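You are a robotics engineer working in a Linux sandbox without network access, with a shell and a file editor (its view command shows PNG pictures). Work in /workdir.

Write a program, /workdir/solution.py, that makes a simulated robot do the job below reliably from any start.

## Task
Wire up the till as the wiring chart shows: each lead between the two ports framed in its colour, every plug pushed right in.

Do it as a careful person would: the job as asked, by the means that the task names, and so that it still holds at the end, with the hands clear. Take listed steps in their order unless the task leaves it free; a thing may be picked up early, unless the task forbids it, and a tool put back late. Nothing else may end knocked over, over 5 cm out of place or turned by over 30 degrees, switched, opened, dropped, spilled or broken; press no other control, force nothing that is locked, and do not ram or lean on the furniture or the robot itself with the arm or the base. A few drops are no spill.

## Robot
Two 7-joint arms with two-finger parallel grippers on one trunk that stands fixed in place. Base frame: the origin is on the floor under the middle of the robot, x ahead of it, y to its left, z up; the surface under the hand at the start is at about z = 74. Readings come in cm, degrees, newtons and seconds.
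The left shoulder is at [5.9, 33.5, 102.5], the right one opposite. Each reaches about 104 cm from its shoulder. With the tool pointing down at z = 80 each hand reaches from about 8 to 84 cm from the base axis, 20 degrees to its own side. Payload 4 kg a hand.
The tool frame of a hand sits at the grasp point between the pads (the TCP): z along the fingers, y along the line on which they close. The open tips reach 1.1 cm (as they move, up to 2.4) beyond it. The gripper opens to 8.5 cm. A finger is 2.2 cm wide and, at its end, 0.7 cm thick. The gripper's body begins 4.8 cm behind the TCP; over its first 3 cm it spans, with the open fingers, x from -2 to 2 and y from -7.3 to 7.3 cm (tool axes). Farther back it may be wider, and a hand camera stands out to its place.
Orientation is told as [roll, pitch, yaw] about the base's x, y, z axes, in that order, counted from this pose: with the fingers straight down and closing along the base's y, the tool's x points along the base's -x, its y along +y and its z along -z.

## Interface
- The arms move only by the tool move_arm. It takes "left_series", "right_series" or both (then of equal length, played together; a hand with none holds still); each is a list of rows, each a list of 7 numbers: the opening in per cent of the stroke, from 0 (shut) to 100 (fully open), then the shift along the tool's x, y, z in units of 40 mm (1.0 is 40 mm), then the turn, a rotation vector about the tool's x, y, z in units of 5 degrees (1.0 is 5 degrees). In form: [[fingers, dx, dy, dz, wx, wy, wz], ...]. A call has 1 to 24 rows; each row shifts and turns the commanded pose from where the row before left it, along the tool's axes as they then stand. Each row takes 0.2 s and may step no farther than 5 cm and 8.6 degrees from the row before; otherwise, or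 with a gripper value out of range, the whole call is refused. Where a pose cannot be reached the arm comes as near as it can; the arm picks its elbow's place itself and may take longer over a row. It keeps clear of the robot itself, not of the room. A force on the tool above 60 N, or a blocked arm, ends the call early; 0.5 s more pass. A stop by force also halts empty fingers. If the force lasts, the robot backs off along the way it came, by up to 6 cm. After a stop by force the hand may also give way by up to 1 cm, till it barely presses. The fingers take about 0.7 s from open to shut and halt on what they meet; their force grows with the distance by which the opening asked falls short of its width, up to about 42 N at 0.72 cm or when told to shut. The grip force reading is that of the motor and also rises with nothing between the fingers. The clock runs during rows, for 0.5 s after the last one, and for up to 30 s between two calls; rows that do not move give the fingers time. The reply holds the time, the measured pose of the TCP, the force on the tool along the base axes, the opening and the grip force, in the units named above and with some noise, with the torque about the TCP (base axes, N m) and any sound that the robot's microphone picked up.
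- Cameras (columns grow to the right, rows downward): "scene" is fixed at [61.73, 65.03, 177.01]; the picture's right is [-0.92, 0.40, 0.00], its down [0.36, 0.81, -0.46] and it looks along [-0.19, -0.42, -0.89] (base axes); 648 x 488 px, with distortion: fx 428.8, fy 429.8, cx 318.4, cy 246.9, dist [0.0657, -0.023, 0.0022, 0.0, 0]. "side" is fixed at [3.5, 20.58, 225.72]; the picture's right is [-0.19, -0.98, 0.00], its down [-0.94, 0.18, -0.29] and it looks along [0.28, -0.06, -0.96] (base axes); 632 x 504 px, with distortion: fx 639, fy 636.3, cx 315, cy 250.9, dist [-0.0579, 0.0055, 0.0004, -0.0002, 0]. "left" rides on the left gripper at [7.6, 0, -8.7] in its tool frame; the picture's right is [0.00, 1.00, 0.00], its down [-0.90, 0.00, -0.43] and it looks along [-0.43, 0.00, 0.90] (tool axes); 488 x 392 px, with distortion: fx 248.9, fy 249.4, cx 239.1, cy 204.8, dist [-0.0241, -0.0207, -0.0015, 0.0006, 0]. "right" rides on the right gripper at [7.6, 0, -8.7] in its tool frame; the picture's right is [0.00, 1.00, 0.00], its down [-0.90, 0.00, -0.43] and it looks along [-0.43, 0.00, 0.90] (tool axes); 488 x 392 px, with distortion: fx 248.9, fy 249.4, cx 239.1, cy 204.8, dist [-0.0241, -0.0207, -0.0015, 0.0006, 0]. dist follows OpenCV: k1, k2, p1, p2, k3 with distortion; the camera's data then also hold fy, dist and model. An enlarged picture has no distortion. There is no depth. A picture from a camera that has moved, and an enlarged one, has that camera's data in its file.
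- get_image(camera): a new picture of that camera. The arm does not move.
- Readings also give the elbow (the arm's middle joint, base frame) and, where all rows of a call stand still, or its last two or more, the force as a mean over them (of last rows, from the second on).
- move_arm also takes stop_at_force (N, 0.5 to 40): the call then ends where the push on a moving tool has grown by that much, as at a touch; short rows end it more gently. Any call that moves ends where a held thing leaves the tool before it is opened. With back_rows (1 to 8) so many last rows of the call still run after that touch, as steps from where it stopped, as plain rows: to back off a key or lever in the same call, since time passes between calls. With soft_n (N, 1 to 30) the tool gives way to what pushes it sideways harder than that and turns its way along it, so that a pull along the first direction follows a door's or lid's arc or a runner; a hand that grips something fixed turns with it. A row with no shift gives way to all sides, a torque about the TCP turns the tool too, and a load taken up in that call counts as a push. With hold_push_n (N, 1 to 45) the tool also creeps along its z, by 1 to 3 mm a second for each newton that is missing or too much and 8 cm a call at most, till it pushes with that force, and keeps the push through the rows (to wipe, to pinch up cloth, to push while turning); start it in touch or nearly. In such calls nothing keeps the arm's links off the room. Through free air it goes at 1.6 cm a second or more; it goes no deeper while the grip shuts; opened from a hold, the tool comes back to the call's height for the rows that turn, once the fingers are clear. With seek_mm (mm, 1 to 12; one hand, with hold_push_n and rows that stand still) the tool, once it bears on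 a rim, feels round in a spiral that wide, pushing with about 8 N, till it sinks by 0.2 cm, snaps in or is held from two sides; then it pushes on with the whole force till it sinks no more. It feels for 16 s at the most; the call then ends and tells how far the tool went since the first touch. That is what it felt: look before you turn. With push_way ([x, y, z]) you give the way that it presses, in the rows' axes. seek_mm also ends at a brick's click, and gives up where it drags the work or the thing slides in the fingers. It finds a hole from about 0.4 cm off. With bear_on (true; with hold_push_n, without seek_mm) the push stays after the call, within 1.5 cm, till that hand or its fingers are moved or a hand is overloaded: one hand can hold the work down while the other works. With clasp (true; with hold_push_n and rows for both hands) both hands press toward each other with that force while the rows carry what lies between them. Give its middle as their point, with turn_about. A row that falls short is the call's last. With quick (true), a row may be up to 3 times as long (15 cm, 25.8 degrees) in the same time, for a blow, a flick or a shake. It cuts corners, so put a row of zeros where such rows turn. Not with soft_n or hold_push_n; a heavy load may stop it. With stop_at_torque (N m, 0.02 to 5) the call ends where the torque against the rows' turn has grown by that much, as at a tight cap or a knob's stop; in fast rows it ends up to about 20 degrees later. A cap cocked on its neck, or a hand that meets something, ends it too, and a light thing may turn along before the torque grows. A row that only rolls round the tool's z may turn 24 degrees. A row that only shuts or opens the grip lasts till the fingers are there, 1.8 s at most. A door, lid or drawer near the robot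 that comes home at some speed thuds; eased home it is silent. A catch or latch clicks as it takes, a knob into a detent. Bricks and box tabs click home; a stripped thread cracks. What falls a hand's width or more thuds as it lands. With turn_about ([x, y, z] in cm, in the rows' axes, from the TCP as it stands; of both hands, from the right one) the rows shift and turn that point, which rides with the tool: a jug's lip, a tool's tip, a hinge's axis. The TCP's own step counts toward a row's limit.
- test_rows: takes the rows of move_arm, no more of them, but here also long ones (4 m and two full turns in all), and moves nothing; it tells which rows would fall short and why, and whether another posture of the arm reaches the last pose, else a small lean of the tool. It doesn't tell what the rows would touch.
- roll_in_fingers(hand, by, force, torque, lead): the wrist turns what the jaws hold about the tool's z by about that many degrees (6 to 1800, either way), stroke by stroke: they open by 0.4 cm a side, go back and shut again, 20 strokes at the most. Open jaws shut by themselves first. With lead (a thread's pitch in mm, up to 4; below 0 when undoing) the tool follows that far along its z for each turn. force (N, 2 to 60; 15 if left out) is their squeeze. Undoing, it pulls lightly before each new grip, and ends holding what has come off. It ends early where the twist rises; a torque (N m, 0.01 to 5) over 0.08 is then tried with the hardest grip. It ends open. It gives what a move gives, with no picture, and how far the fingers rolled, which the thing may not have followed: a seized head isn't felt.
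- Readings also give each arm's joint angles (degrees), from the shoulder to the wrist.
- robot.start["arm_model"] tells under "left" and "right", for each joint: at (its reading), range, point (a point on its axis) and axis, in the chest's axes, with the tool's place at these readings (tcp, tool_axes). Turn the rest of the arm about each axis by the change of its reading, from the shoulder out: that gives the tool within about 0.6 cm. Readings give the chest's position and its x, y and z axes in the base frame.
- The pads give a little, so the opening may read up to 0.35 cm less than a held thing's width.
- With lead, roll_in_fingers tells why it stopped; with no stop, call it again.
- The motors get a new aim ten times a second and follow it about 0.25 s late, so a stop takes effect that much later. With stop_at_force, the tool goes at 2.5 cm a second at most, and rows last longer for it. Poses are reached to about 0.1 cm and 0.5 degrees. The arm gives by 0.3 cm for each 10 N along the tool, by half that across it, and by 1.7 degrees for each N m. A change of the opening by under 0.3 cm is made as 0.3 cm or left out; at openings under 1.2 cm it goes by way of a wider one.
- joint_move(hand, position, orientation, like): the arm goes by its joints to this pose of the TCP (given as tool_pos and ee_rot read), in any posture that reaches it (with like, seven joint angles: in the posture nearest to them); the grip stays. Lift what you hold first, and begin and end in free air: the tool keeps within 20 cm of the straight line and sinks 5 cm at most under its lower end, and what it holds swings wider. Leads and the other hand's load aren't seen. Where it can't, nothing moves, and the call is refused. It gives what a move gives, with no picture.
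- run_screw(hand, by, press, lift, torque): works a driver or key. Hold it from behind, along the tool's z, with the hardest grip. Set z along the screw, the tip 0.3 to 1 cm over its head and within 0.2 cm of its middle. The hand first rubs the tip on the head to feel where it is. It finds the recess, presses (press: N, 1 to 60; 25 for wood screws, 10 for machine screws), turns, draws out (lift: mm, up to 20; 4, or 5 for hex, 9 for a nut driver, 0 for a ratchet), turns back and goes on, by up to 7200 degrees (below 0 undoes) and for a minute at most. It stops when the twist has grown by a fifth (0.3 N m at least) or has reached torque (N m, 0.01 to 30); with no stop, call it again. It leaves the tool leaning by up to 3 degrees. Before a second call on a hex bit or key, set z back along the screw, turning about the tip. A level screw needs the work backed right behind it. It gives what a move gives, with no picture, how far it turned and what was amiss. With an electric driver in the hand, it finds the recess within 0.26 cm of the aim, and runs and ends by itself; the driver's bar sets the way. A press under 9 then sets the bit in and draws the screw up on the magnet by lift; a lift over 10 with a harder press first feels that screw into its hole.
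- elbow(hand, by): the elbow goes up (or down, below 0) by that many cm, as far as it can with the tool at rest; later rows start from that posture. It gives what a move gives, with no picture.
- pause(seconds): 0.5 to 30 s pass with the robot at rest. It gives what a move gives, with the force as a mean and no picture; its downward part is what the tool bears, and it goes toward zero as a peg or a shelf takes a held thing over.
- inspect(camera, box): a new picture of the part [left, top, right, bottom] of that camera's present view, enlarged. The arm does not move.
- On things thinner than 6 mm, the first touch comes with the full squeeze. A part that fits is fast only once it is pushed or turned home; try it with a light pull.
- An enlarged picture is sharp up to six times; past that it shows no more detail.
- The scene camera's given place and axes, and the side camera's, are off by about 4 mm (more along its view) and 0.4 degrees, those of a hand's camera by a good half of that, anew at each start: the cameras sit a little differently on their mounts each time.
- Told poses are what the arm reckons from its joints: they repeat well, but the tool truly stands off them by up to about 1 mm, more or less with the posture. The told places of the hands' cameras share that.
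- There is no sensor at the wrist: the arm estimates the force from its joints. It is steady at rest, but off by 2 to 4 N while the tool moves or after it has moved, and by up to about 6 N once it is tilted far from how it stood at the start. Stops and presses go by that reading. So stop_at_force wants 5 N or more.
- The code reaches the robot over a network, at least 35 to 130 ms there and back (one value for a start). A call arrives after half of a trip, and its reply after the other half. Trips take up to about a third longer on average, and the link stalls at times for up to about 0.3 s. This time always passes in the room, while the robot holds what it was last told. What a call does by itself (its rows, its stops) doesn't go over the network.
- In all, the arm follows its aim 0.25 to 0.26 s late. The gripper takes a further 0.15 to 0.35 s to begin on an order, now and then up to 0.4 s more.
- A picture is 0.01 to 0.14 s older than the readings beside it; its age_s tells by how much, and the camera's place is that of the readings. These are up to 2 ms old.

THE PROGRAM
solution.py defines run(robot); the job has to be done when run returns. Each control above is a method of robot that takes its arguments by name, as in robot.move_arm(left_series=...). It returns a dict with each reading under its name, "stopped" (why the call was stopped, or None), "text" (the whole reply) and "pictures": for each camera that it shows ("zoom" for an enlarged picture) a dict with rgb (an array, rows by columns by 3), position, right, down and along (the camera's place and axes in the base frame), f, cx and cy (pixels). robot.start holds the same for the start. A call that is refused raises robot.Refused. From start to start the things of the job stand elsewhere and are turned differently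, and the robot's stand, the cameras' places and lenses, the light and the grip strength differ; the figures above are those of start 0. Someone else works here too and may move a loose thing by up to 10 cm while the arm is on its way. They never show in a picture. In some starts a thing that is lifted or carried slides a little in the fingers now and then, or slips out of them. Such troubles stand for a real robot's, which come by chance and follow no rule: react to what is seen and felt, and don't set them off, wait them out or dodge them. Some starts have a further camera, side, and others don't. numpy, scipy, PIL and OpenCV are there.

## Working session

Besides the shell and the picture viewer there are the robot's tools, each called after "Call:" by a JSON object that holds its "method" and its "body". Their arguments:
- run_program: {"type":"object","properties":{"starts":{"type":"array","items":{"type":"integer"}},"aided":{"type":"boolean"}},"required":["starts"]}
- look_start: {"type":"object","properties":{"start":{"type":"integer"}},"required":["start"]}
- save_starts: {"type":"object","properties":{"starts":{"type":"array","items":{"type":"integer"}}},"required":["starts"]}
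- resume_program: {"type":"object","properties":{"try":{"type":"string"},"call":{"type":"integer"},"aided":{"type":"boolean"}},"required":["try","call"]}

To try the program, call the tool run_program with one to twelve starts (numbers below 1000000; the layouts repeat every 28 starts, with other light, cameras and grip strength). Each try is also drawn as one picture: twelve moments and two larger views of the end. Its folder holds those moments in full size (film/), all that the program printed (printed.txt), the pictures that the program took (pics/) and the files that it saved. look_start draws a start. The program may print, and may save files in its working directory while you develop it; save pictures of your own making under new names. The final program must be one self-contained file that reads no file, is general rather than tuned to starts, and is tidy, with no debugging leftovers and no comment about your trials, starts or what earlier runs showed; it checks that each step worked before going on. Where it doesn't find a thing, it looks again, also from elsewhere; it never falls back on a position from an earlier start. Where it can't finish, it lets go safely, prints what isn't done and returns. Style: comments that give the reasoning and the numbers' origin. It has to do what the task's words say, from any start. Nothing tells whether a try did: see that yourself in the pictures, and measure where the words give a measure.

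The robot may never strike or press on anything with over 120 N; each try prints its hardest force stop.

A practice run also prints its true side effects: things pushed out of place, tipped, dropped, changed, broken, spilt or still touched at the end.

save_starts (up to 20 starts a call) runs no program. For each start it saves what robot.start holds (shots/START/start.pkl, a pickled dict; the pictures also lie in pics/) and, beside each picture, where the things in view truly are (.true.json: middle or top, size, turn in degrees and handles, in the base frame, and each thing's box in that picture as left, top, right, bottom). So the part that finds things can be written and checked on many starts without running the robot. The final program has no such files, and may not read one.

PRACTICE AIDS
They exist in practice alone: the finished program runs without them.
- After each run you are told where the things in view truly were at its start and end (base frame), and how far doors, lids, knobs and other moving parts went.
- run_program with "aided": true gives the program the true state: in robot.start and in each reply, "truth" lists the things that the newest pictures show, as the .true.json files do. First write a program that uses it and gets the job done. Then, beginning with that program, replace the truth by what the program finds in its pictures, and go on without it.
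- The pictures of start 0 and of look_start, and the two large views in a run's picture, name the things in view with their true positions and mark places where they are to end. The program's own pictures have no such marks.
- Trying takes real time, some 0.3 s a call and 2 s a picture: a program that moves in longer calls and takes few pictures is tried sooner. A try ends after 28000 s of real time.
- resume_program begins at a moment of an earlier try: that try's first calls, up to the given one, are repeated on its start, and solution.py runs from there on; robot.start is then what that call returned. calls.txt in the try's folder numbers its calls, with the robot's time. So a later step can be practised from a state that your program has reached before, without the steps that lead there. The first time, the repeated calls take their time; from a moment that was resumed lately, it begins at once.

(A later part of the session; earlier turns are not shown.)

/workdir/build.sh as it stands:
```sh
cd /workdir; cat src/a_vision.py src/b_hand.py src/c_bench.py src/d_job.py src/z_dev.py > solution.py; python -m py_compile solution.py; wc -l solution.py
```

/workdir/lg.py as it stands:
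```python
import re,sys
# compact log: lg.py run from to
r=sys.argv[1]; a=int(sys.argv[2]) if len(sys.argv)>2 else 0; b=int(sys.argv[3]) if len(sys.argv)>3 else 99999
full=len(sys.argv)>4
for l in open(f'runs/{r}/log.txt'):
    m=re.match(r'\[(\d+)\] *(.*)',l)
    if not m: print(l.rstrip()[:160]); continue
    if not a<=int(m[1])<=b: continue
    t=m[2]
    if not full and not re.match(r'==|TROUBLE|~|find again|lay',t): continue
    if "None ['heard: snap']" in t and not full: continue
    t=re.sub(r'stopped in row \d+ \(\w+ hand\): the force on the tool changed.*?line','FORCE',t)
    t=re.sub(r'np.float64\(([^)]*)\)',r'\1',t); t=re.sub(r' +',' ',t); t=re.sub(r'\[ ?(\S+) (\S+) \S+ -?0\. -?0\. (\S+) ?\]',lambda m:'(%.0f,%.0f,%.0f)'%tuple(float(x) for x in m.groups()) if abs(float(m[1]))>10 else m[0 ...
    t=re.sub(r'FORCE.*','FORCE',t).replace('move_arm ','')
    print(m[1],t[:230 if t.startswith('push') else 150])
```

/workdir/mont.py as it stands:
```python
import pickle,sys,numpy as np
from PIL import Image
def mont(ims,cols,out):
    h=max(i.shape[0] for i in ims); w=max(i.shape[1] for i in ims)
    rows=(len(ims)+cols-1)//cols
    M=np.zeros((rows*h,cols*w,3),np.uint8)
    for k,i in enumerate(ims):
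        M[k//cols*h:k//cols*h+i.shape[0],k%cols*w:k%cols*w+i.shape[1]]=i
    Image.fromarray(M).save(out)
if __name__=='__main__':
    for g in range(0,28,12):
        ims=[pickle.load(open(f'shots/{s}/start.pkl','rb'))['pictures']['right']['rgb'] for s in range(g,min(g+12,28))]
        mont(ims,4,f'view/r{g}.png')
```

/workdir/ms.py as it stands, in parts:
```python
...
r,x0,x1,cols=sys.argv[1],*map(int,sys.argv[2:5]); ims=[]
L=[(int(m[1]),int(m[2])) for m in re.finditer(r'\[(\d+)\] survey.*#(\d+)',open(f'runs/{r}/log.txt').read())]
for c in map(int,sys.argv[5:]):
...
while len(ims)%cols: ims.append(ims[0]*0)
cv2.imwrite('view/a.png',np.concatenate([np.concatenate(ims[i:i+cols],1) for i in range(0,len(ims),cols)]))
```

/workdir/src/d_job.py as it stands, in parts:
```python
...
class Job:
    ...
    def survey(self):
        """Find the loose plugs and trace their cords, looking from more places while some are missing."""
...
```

Call:
{"method": "resume_program", "body": {"try": "034_start193", "call": 348}}

```text
start 193: the program ran to its end; ended at 1228 s after 695 calls; force stops 0; side effects: none; picture: runs/039_start193/film.png
truly, at the start (base frame, cm): yellow lead middle [31.6, 3.9, 74.4]; yellow plug middle [44.8, 1.5, 74.5], turned -83.0 degrees; yellow plug middle [43.1, 11.2, 74.5], turned -82.0 degrees; blue lead middle [30.9, 30.4, 74.3]; blue plug middle [44.3, 33.7, 74.7], turned -55.0 degrees; blue plug middle [38.5, 41.9, 74.7], turned -55.0 degrees; green lead middle [28.7, -19.9, 74.3]; green plug middle [38.7, -10.7, 74.5], turned -69.0 degrees; green plug middle [42.3, -20.1, 74.5], turned -69.0 degrees; red lead middle [31.8, 2.7, 74.4]; red plug middle [45.5, 6.0, 74.6], turned -91.0 degrees; red plug middle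 [43.7, -3.9, 74.6], turned -96.0 degrees; white lead middle [30.6, -33.0, 74.3]; white plug middle [44.2, -31.9, 74.6], turned -107.0 degrees; white plug middle [41.3, -41.4, 74.6], turned -107.0 degrees; receipt printer middle [56.7, 23.4, 79.9], turned -87.0 degrees
truly, at the end (base frame, cm): yellow lead middle [39.1, 25.1, 76.2]; yellow plug middle [49.9, 11.1, 78.0], turned -91.0 degrees; yellow plug middle [49.3, 37.4, 78.0], turned -86.0 degrees; blue lead middle [38.9, 18.0, 76.0]; blue plug middle [49.9, 5.6, 78.0], turned -91.0 degrees; blue plug middle [48.6, 23.0, 78.0], turned -88.0 degrees; green lead middle [38.1, -10.5, 75.7]; green plug middle [49.7, 0.1, 78.0], turned -90.0 degrees; green plug middle [49.9, -20.5, 78.0], turned -90.0 degrees; red lead middle [38.6, -18.0, 76.0]; red plug middle [49.8, -5.4, 78.0], turned -91.0 degrees; red plug middle [50.2, -30.3, 78.0], turned -90.0 degrees; white lead middle [39.4, -25.4, 75.9]; white plug middle [49.5, -10.9, 78.0], turned -90.0 degrees; white plug middle [49.9, -40.0, 78.0], turned -91.0 degrees; receipt printer middle [56.6, 23.2, 79.9], turned -89.0 degrees
All ten plugs were seen to be right in.
```

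```bash
cd /workdir && python lg.py 039_start193 0 900 | cut -c1-130 | head -30
```

```text
6 == drag yellow (46,2,-42) hidden False hooks {'red': 2.7} grips 0 first False 
37 == drag red (37,9,-78) hidden False hooks {'blue': 27.400000000000002} grips 0 first False 
68 == drag red (37,9,-78) hidden False hooks {'blue': 22.8} grips 0 first False 
99 == drag red (35,8,-84) hidden False hooks {'blue': 5.0} grips 0 first False 
118 ~ FORCE
119 ~ FORCE
124 TROUBLE the left arm stopped: FORCE
130 == drag yellow (40,16,-72) hidden False hooks {} grips 0 first False 
176 == yellow None (36,26,-102) (52,11,-1) 
176 == drag yellow (36,26,-102) hidden False hooks {} grips 12 first False 
207 == drag red (41,10,-114) hidden False hooks {'blue': 20.200000000000003} grips 12 first False 
226 ~ FORCE
227 ~ FORCE
232 TROUBLE the left arm stopped: FORCE
239 == yellow ('left', -12.0, True) (40,32,-54) (52,11,-1) 
250 ~ FORCE
251 ~ FORCE
255 TROUBLE the left arm stopped: FORCE
261 == drag red (41,10,-114) hidden False hooks {'blue': 20.1} grips 12 first False 
313 == doubtful blue (52,24,0) True 
317 ~ FORCE
318 ~ FORCE
324 find again blue [] 
330 find again blue [array([ 51.76, 25.37, 77.88, 0. , 0. , -48. ])] 
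333 ~ FORCE
334 ~ FORCE
340 find again blue [] 
345 find again blue [array([ 51.63, 25.19, 77.88, 0. , 0. , -54. ])] 
348 ~ FORCE
349 ~ FORCE
```

```bash
cd /workdir && grep "costs\|== " runs/034_start193/log.txt | sed -n 9,16p | cut -c1-110; echo; grep "costs\|== " runs/030_start165/log.txt | sed -n 9,22p | cut -c1-110; cat > svs.py <<'EOF'
import cv2,numpy as np,re,sys
from mont import mont
def sv(run,call):
    best=None
    for l in open(f'runs/{run}/log.txt'):
        m=re.match(r'\[(\d+)\] survey.*#(\d+)',l)
        if m and int(m[1])<=call: best=int(m[2])
    return cv2.imread(f'runs/{run}/n{best:03d}.jpg')[...,::-1]
# svs.py cols RUN:L|R:call,call
ims=[]
for a in sys.argv[2:]:
    run,side,calls=a.split(':')
    for c in calls.split(','):
        im=sv(run,int(c)); im=(im[:,488:] if side=='L' else im[:,:488]).copy(); cv2.putText(im,run[9:]+' '+c,(4,16),0,.5,(255,0,255),2); ims.append(im)
mont(ims,int(sys.argv[1]),'view/a.png')
EOF
python svs.py 3 034_start193:L:212,259,308,355 030_start165:L:257,292
```

```text
[211] costs r-4:24.4gy r6:44.4gy b35:5.7 b43:22.4 y2:22.2 y11:3.7 
[212] == yellow ('left', -12.0, True) [44.6  11.17 74.43  0.    0.    6.  ] [49.3  36.16 78.11  0.    0.    6.
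[258] costs r-1:26.0y r5:42.0y b35:10.6y b43:23.9y y1:20.5r 
[259] == blue ('left', -12.0, True) [45.5  34.59 74.58  0.    0.   36.  ] [51.44  5.66 78.02  0.    0.   -1.88
[307] costs r1:27.6by r5:47.6by b43:1.5y y2:22.0rb 
[308] == blue ('left', -12.0, True) [40.03 42.59 74.58  0.    0.   84.  ] [50.07 23.11 78.    0.    0.    2.71
[355] costs r1:26.1by r5:34.1by y2:20.6rb 
[355] == drag yellow [ 45.85   1.83  74.43   0.     0.   -42.  ] hidden False hooks {'red': np.float64(2.6)} g

[210] costs r-4:24.4gy r6:44.4gy b35:5.6 b43:22.4 y2:21.7 y11:3.7 
[211] == yellow ('left', -12.0, True) [44.67 11.27 74.47  0.    0.    6.  ] [49.28 36.15 78.07  0.    0.    6.
[257] costs r0:6.6 r5:22.6 b35:13.0y b43:23.9y y1:21.1r 
[257] == drag red [ 42.53   0.49  74.52   0.     0.   -66.  ] hidden False hooks {} grips 0 first False 
[292] costs r2:8.8 r8:22.8 b35:12.5y b43:23.9y y2:22.5r 
[292] == drag red [ 41.76   1.89  74.52   0.     0.   -78.  ] hidden False hooks {} grips 0 first False 
[320] costs r7:8.5 r8:23.0 b35:12.5y b43:23.9y y2:19.6r 
[323] == red ('right', -12.0, True) [ 38.26   6.66  74.52   0.     0.   -96.  ] [ 51.3  -30.23  78.27   0.    
[374] costs r8:3.7 b35:11.9y b43:23.9y y2:17.5r 
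[377] == red ('left', -12.0, True) [44.33  7.76 74.52  0.    0.   66.  ] [51.47 -5.63 78.16  0.    0.    0.35]
[382] == drag red [44.33  7.76 74.52  0.    0.   66.  ] hidden False hooks {} grips 7 first False 
[423] costs r2:-0.6 b35:9.9y b43:23.9y y1:-0.5 
[426] == red ('right', -12.0, True) [39.51  2.32 74.52  0.    0.   78.  ] [51.47 -5.63 78.16  0.    0.    0.35
[467] costs b35:9.9y b43:23.9y y1:-0.5 
```

View /workdir/view/a.png

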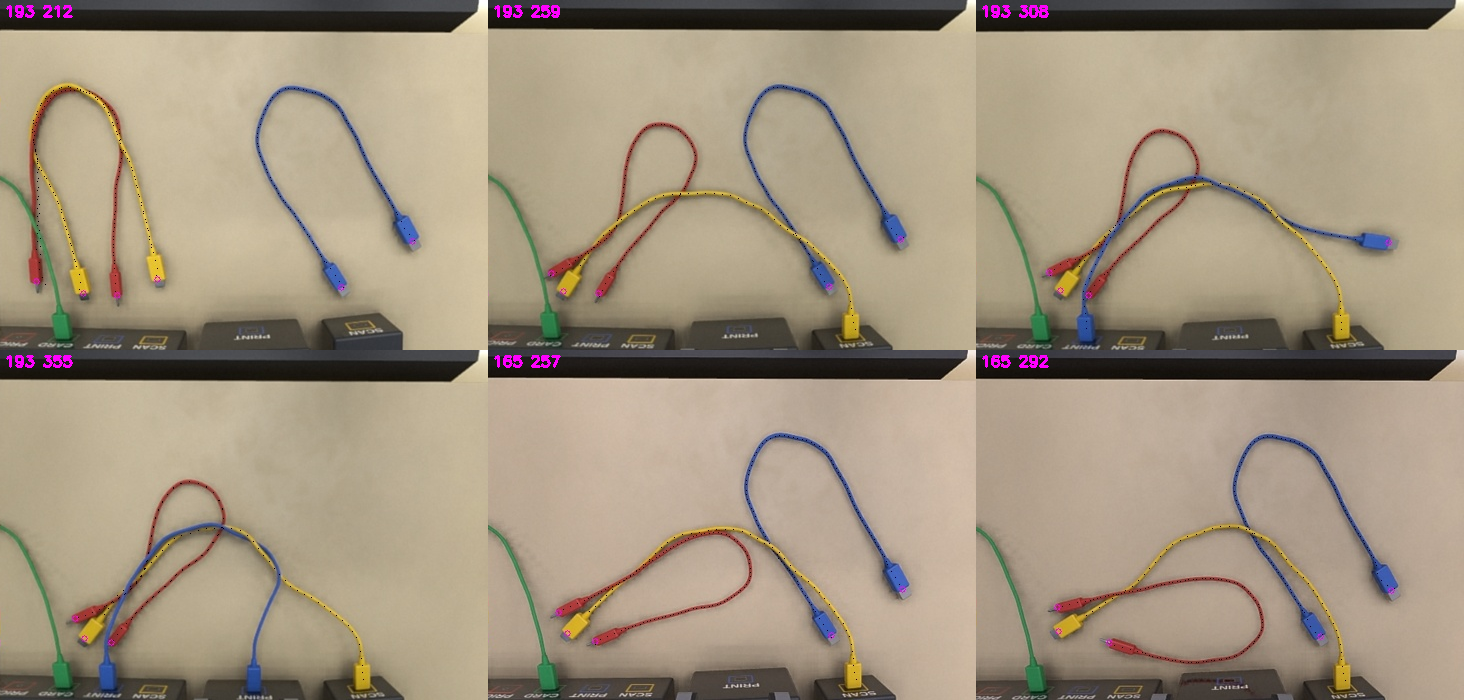

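```bash
cd /workdir && ls && sh build.sh && wc -l solution.py src/*.py && python undef.py | tail -1
```

```text
__pycache__
an.py
build.sh
dragstat.py
drift.py
ed.py
exp.sh
exps
kin.py
lg.py
lib0.py
log.txt
lp.py
meas.py
meas2.py
meas3.py
mkheld.py
mont.py
ms.py
o1.py
o2.py
o3.py
o4.py
o5.py
o6.py
o7.py
ortho.py
p1.py
p2.py
p3.py
p4.py
p5.py
pics
pk.py
ps.py
ps2.py
r1.py
runs
sh.py
shots
solution.py
solution_v2a.py
src
src_v1
src_v2
src_v3a
src_v3b
src_v3c
src_v3d
src_v3e
start0
sv.py
svs.py
t1.py
t10.py
t11.py
t12.py
t2.py
t3.py
t4.py
t5.py
t6.py
t7.py
t8.py
t9.py
t_jaws.py
undef.py
v1.py
view
2020 solution.py
  2020 solution.py
   685 src/a_vision.py
   194 src/b_hand.py
   348 src/c_bench.py
   706 src/d_job.py
    87 src/z_dev.py
  4040 total
unused globals []
```

```bash
cd /workdir && cat src/c_bench.py
```

```text
# ---------------------------------------------------------------- the bench

# Leaning forward, the hand's body and camera keep clear of the devices while the fingers
# still cover most of a plug's side.
PITCH = -12.0
TIP_REACH = 2.46  # of the finger tips beyond the TCP when nearly shut, felt on the table
GRIP_AT = 2.3     # from a plug's front to the middle of the pads
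GRIPS = (GRIP_AT, 2.0, 2.6, 1.7)  # and the other places on its body that will do
SPARE = 0.8       # by which the fingers open wider than what they take
TABLE_DEPTH = 34  # before the devices' faces; the edge is some 3 cm farther


@dataclass(eq=False)
class Port:
    colour: str
    pose: np.ndarray
    first: np.ndarray         # its pose when it was first seen
    seated: bool = False      # a plug has been pushed at it and not been missed since
    confirmed: bool = False   # the last close look showed that plug right in
    lost: bool = False        # it wasn't where it was last seen
    drag_first: bool = False  # its plug couldn't be taken as it lay
    tries: int = 0
    baulked: int = 0          # how often in a row no place was found to take its plug's cord


@dataclass(eq=False)
class Plug:
    colour: str
    pose: np.ndarray
    score: float
    cord: np.ndarray = None
    under: dict = None    # the leads that lie over its cord, as lying_over() tells them
    hidden: bool = False  # only its cord was seen

    def same_as(self, other):
        middles = [backed(plug.pose, BODY / 2)[:2] for plug in (self, other)]
        return self.colour == other.colour and np.linalg.norm(np.subtract(*middles)) < 1.7


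def grip_pose(plug, kind, pitch=PITCH, back=GRIP_AT):
    """The tool's pose for holding a level plug, the tips' lowest corner 0.12 cm short of its underside."""
    lean = np.radians(pitch)
    rise = TIP_REACH * np.cos(lean) + PAD * abs(np.sin(lean)) + 0.12 - kind.height / 2
    return Tool.at(backed(plug, back - rise * np.tan(lean), rise)[:3], pitch, plug[5])


def carried(pose, before, after):
    """Where a thing gets to that rides with the tool."""
    turn = after.axes @ before.axes.T
    angles = Rotation.from_matrix(turn @ turned(*pose[3:])).as_euler('xyz', degrees=True)
    return np.r_[after.place + turn @ (pose[:3] - before.place), angles]


def level(pose, z):
    """The pose without its roll and pitch, at this height."""
    return np.r_[pose[:2], z, 0, 0, pose[5]]


def one_side(offsets, least):
    """Whether all the offsets go the same way, by more than `least`."""
    return all(offsets > least) or all(offsets < -least)


@dataclass
class Hold:
    """A plug in the fingers: its pose, and the tool's at the same moment."""
    colour: str
    plug: np.ndarray
    tool: Tool

    def plug_at(self, tool):
        return carried(self.plug, self.tool, tool)

    def tool_for(self, plug):
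        turn = turned(*plug[3:]) @ turned(*self.plug[3:]).T
        return Tool(plug[:3] + turn @ (self.tool.place - self.plug[:3]), turn @ self.tool.axes)


class Bench:
    """What is known of the devices and leads, and the choices that follow from it."""

    def __init__(self, face):
        self.face, self.middle = face, 0.0  # x of the row of ports, and y of its middle
        self.ports = []
        self.plugs = []       # the loose ones
        self.overview = None  # the pictures in which they were found
        self.mirages = []     # plugs that a close look didn't bear out
        self.dice = np.random.default_rng(0)

    def mate(self, port):
        return next((other for other in self.ports if other.colour == port.colour and other is not port), port)

    def face_at(self, y):
        """The x of the nearest device's face."""
        places = np.array([port.pose[:2] for port in self.ports])
        return places[np.abs(np.asarray(y)[..., None] - places[:, 1]).argmin(-1), 0]

    def port_moved(self, port, pose):
        """Note a port's new pose. The till's ports move together; those of different devices are over 9 cm apart."""
        device = [port]
        for member in device:
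            device += [other for other in self.ports
                       if other not in device and np.linalg.norm(other.first[:2] - member.first[:2]) < 1.3 * PORT_PITCH]
        for member in device:
            aside = PORT_PITCH * round((member.first[1] - port.first[1]) / PORT_PITCH)
            member.pose, member.lost = np.r_[placed(pose, [0, aside, 0]), pose[3:]], False

    def has_room(self, tool, gap):
        """Whether the hand can come down to this pose past the devices and the seated plugs.

        Each port stands for a block as wide and high as the printer, which is the largest device;
        the two screens rise to 25 cm, set back from the faces.
        """
        points = tool.place + hand_outline(gap) @ tool.axes.T
        for port in self.ports:
            ahead, aside, up = ((points - port.pose[:3]) @ turned(*port.pose[3:])).T
            top = np.where(ahead > 2.0, 25.0, 12.0) - PORT_HEIGHT
            if np.any((ahead > -0.6) & (np.abs(aside) < 6.5) & (up < top)):
                return False
            if port.seated and np.any((ahead > -BODY - SLEEVE - 2.0) & (np.abs(aside) < 1.4) & (up < 1.3)):
                return False
        return True

    def doubtful(self, port):
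        """Whether the overview shows no plug where one is taken to be seated, or one where none is.

        A loose plug right by a seated one of its colour may be that very plug, moved with its device.
        """
        if port.seated and any(plug.colour == port.colour and not plug.hidden
                               and np.linalg.norm(plug.pose[:2] - port.pose[:2]) < 6.0 for plug in self.plugs):
            return True
        kind = KINDS[port.colour]
        body = placed(port.pose, flat((-1.0, -1.8, -2.6), (-0.25 * kind.width, 0, 0.25 * kind.width)))
        shown = self.overview.amount([port.colour], body).mean()
        return self.overview.sees(body).all() and (shown < 0.45 if port.seated else shown > 0.7)

    def far_end(self, colour, pose, table):
        """A lead's other plug, placed by tracing the cord from the one at this pose; None if too little shows."""
        cord = trace_cord(self.overview, colour, pose, table)[::-1]
        if len(cord) * CORD_STEP < CORD_LENGTH / 2:
            return None
        end = backed(np.r_[cord[0, :2], table + KINDS[colour].height / 2, 0, 0, yaw_of(cord[0] - cord[2])], -BODY - SLEEVE)
        return Plug(colour, end, 0.0, cord, lying_over(self.overview, colour, end, cord), hidden=True)

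    # ------------------------------------------------------------ which plug next

    def other_end(self, plug, port):
        """The pose of the lead's other plug, as far as it is known."""
        loose = [other.pose for other in self.plugs if other.colour == plug.colour and other is not plug]
        return loose[0] if loose else self.mate(port).pose

    def overstretched(self, colour, port):
        """Whether a wired lead would haul its devices along if it rode on a plug to this port.

        A carried plug's sleeve passes some 9 cm off the line of the seated ones, and the devices may give 4 cm.
        """
        return sum(np.hypot(port.pose[1] - own.first[1], 9.0) for own in self.ports if own.colour == colour) > CORD_LENGTH + 4

    def hooks(self, plug, port):
        """The leads that a plug is caught under, each with how far along the cord it lies on top.

        Lifted from there, the plug would wind the two leads round each other. Leads wired side
        by side have slack enough for that. With 8 cm or more between their ports they would pull
        each other tight, and haul the devices along; the cord's far half is the other plug's affair.
        And a wired lead within 14 cm has the plug inside its bow, and would ride on the sleeve.
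        """
        hooks = {}
        for colour, lengths in plug.under.items():
            theirs = [other for other in self.ports if other.colour == colour]
            wired, ys = all(other.seated for other in theirs), np.array([other.first[1] for other in theirs])
            # A plug that is beside a wired lead, on the side of its port, only draws its cord out from under it.
            if wired and one_side(np.r_[plug.pose[1] - ys, port.first[1] - ys], 2.0):
                continue
            apart = one_side(np.r_[port.first[1] - ys, self.mate(port).first[1] - ys], 8.0)
            near = 0.58 * CORD_LENGTH if apart else 14.0 if wired and self.overstretched(colour, port) else -np.inf
            if lengths.min() < near:
                hooks[colour] = lengths[lengths < near].max()
        return hooks

    def grips(self, plug):
        """The leans and places on the body at which the hand has room to take a plug."""
        kind = KINDS[plug.colour]
        rivals = [placed(other.pose, flat(np.linspace(-BODY, 0.5, 8), (0,))) for other in self.plugs if other is not plug]

        def lands_free(back):
            """The middle of an open finger is 1 cm out from the plug's side, and its bevel nudges a neighbour 0.2 cm."""
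            fingers = placed(plug.pose, flat((-back - 0.9, -back, 0.9 - back), (-kind.width / 2 - 1, kind.width / 2 + 1)))
            return all(np.linalg.norm(fingers[:, None] - rival, axis=2).min() > 1.2 for rival in rivals)

        return [(pitch, back) for pitch in (PITCH, -4.0, -20.0) for back in GRIPS
                if lands_free(back) and self.has_room(grip_pose(plug.pose, kind, pitch, back), kind.width + SPARE)]

    def anchored(self, colours):
        """Whether any of these leads has a plug in. One that hasn't would follow a dragged cord."""
        return any(port.seated and port.colour in colours for port in self.ports)

    def awkward(self, plug, port):
        """Whether a plug is better dragged by its cord first. Where five drags haven't freed it, it is lifted."""
        hooked = self.anchored(self.hooks(plug, port)) and port.tries <= 5
        return plug.hidden or port.drag_first or hooked or not self.grips(plug)

    def pairs(self):
        """Each loose plug with its port, so that no lead gets a loop.

        A wired lead's cord turns clockwise from its right plug, so the loose plug from which it
        does that goes to the right port. Where little of the cord shows, the plugs' places decide.
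        """
        for colour in KINDS:
            plugs = sorted((plug for plug in self.plugs if plug.colour == colour),
                           key=lambda plug: plug.pose[1] + 0.1 * turning(plug.cord))
            ports = [port for port in self.ports if port.colour == colour and not port.seated]
            if len(plugs) == 1 and turning(plugs[0].cord) > 0:
                ports.reverse()
            yield from zip(plugs, ports)

    def cost(self, plug, port):
        """How much trouble it is likely to make to seat this plug next."""
        kind, end, mate = KINDS[plug.colour], self.other_end(plug, port), self.mate(port)
        # Carried past the lead's other plug, it would lay a loop that rolls that plug on its side.
        loop = (port.pose[1] - end[1]) * np.sign(port.pose[1] - mate.pose[1]) < 4.0
        # Loose leads that are in the way will be gone once they are wired, so they go first.
        loose = [colour for colour in other_than(plug.colour) if any(other.colour == colour for other in self.plugs)]
        # One with both ends loose would moreover follow a drag.
        caught = max((1.0 if self.anchored([colour]) else 1.25 for colour in self.hooks(plug, port) if colour in loose),
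                     default=0.0)
        # A carry also pulls at the lead's other plug, which is better drawn free first.
        tugged = any(self.hooks(other, mate) for other in self.plugs if other.colour == plug.colour and other is not plug)
        crowded = min(crowding(self.overview, loose, plug.pose, finger_room(back, kind.width)) for back in GRIPS) > CROWDED
        under = sum(colour in loose for colour in plug.under)
        # The cord will run out from both plugs in a bow, and bury the plugs that lie under that.
        span = np.linalg.norm(port.pose[:2] - end[:2])
        bulge = 4 + 0.58 * np.sqrt(max(CORD_LENGTH ** 2 - span ** 2, 0))
        knots = [backed(pose, by)[:2] for pose, by in ((port.pose, 4), (port.pose, bulge), (end, bulge), (end, 4))]
        t = np.linspace(0, 0.75, 30)[:, None]
        bow = np.r_[[port.pose[:2]], np.c_[(1 - t) ** 3, 3 * t * (1 - t) ** 2, 3 * t * t * (1 - t), t ** 3] @ knots]
        buried = sum(np.clip(2.5 - 0.5 * np.linalg.norm(bow - backed(other.pose, 2)[:2], axis=1).min(), 0, 1)
                     for other in self.plugs if other.colour != plug.colour)
        # Once its lead is wired, a plug that lies between the two ports may be caught under it.
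        trapped = mate.seated and any(
            (other.pose[1] - port.pose[1]) * (other.pose[1] - mate.pose[1]) < 60 and self.overstretched(plug.colour, goal)
            for other, goal in self.pairs() if other is not plug)
        # A lead that goes far sweeps others along unless they are seated by then.
        way = abs(plug.pose[1] + end[1] - port.pose[1] - mate.pose[1]) / 2
        return (20 * loop + 12 * caught + 9 * trapped + 6 * tugged + 4 * (crowded or plug.hidden) + 2 * buried
                + 1.5 * under + 0.1 * way + 0.5 * self.awkward(plug, port) - mate.seated + 2 * max(port.tries - 2, 0))

    # ------------------------------------------------------------ where to put an awkward plug

    def clearance(self, plug):
        """A function of points that tells how far they lie from the other leads."""
        x, y = np.mgrid[self.face - TABLE_DEPTH - 6:self.face + 4:0.2, self.middle - 60:self.middle + 64:0.2]
        points = np.stack([x, y, 0 * x + plug.pose[2]], -1)
        taken = (self.overview.amount(other_than(plug.colour), points) > 0.5) | ~self.overview.sees(points)
        # Specks shorter than 1 cm of cord are sheen or grain.
        blobs = ndimage.label(taken, np.ones((3, 3)))[0]
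        field = 0.2 * ndimage.distance_transform_edt(~taken | (np.bincount(blobs.ravel())[blobs] < 10))
        return lambda places: read(field, (places[..., 1::-1] - [y[0, 0], x[0, 0]]) / 0.2)

    def unhandy(self, plug, port, spot, clearance):
        """How badly a plug would lie at this pose."""
        room = clearance(placed(spot, flat(np.linspace(-BODY - 1.5, 1, 5), (0,)))).min()
        beside = (spot[1] - self.other_end(plug, port)[1]) * np.sign(port.pose[1] - self.mate(port).pose[1])
        off, yaw = self.face_at(spot[1]) - spot[0], abs(wrapped(spot[5]))
        # The hand needs 7 cm before a face, and reaches best beyond x = 38 and within 50 degrees of ahead.
        cramped = max(7 - off, 0) + 0.4 * max(38 - spot[0], 0) + 0.05 * max(yaw - 50, 0)
        # What has failed before is not to be done again in just the same way.
        chance = 0.4 * max(port.tries - 2, 0) * self.dice.random()
        return (1.5 * max(3.5 - room, 0) + 0.4 * np.clip(6 - beside, 0, 10) + cramped + chance
                + 0.05 * abs(spot[1] - port.pose[1]) + 0.005 * yaw)

    def spots(self, plug, port):
        """Poses in which to lay a held plug down, the best first; one for each y and turn."""
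        clearance, mate, spots = self.clearance(plug), self.mate(port), []
        for y, yaw in product(np.clip(port.pose[1], -15, 15) + np.arange(-30, 31, 3), (0, -25, 25)):
            row = [np.array([self.face_at(y) - off, y, plug.pose[2], 0, 0, yaw]) for off in np.arange(8, 25, 2)]
            # The cord takes some 14 cm to turn round behind its plugs.
            row = [(self.unhandy(plug, port, spot, clearance), spot) for spot in row
                   if not mate.seated or np.linalg.norm(spot[:2] - mate.pose[:2]) < CORD_LENGTH - 14]
            spots += sorted(row, key=lambda spot: spot[0])[:1]
        return [spot for _, spot in sorted(spots, key=lambda spot: spot[0])]

    def shortfall(self, plug, port, goal, slack):
        """By how much `slack` cm of cord fail to reach from the fingers at a goal to the lead's other plug.

        The cord leaves the fingers and its plug straight, for 4 cm or so.
        """
        return np.linalg.norm(backed(goal, 4)[:2] - backed(self.other_end(plug, port), 8)[:2]) + 9 - slack

    def goals(self, plug, port, pinch, slack):
        """Where the fingers might take a cord with `slack` cm of it left beyond them, in groups of like ones."""
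        mate = self.mate(port)
        # Pushed toward a seated plug, a short piece of cord rears up into the fingers' links. It can swing round it.
        if mate.seated and slack < 19:
            pivot = backed(level(mate.pose, pinch[2]), BODY + SLEEVE + 2)[:3]
            turns = wrapped(mate.pose[5] + np.arange(-45, 46, 15) - yaw_of(pivot - pinch[:3]))
            return [[np.r_[pivot + 0.9 * turned(0, 0, turn) @ (pinch[:3] - pivot), 0, 0, pinch[5] + turn]
                     for turn in turns if 25 < abs(turn) < 85]]
        groups = [[backed(pinch + [0, 0, 0, 0, 0, turn], far) for turn, far in product(turns, range(5, 27, 2))]
                  for turns in ((-70, -55, -40), (-25, -12, 0, 12, 25), (40, 55, 70))]
        return [[goal for goal in group if not mate.seated or self.shortfall(plug, port, goal, slack) <= 0]
                for group in groups]

    def drag_cost(self, plug, port, index, pinch, goal, clearance):
        """How bad it would be to draw a cord straight from its point `index` to a goal.

        The plug is pulled by as much as the fingers get farther from it. It follows along its
        cord, and then along the way that the fingers went.
        """
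        inside = goal[0] - (self.face - TABLE_DEPTH)
        if not (0 < inside < TABLE_DEPTH - 6 and abs(goal[1] - self.middle) < 50):
            return np.inf
        far, turn = np.linalg.norm(goal[:2] - pinch[:2]), abs(wrapped(goal[5] - pinch[5]))
        trail = np.r_[[plug.pose[:2]], plug.cord[:index + 1, :2], [goal[:2]]]
        lengths = np.r_[0, np.cumsum(np.linalg.norm(np.diff(trail, axis=0), axis=1))]
        pulled = max(np.linalg.norm(goal[:2] - plug.pose[:2]) - np.linalg.norm(pinch[:2] - plug.pose[:2]), 0)
        front, rear = np.transpose([np.interp([pulled, pulled + BODY + 2], lengths, column) for column in trail.T])
        spot = np.r_[front, plug.pose[2], 0, 0, yaw_of(front - rear)]
        raked = np.sum(clearance(np.linspace(pinch[:2], goal[:2], round(far))) < 1.2)
        hooked = max(self.hooks(plug, port).values(), default=None)
        caught = 0 if hooked is None else np.clip(hooked + BODY + SLEEVE + 3 - pulled, 0, 16)
        # A bent cord springs open when it is let go. Near the edge, that can take a loose lead off the table.
        brink = max(11 - inside, 0) * (0.2 + 0.015 * turn) * (0.3 if self.mate(port).seated else 1.0)
        return (self.unhandy(plug, port, spot, clearance) + 0.6 * raked + 0.7 * caught + brink + max(4 - pulled, 0)
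                + 0.4 * max(34 - goal[0], 0) + 0.04 * far + (0.01 if hooked is None else 0.03) * turn)

    def drags(self, plug, port):
        """Ways to draw a plug out by its cord, the best first: the pose at which to pinch, and its goal."""
        clearance, drags = self.clearance(plug), []
        hooked = max(self.hooks(plug, port).values(), default=-np.inf)
        for index in range(5, min(len(plug.cord) - 3, int(36 / CORD_STEP)), 3):
            run = plug.cord[index - 3] - plug.cord[index + 3]
            pinch = np.r_[plug.cord[index], 0, 0, yaw_of(run)]
            if pinch[0] < self.face - TABLE_DEPTH:
                continue
            crowd = max(crowding(self.overview, other_than(plug.colour), pinch, finger_room(back, CORD))
                        for back in (-0.5, 0.5))
            bend = 6 * CORD_STEP - np.linalg.norm(run[:2])
            # The nearer to the plug, the better it follows; but a hook has to be on the plug's side of the fingers.
            length = index * CORD_STEP
            place = 60 * crowd + 5 * bend + 0.08 * length + 10 * (length < hooked + 2)
            slack = (len(plug.cord) * CORD_STEP if plug.hidden else CORD_LENGTH) - length
            for goals in filter(None, self.goals(plug, port, pinch, slack)):
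                costs = [self.drag_cost(plug, port, index, pinch, goal, clearance)
                         + 0.2 * max(self.shortfall(plug, port, goal, slack), 0) for goal in goals]
                drags.append((place + min(costs), pinch, goals[np.argmin(costs)]))
        return [drag[1:] for drag in sorted(drags, key=lambda drag: drag[0]) if drag[0] < np.inf]
```

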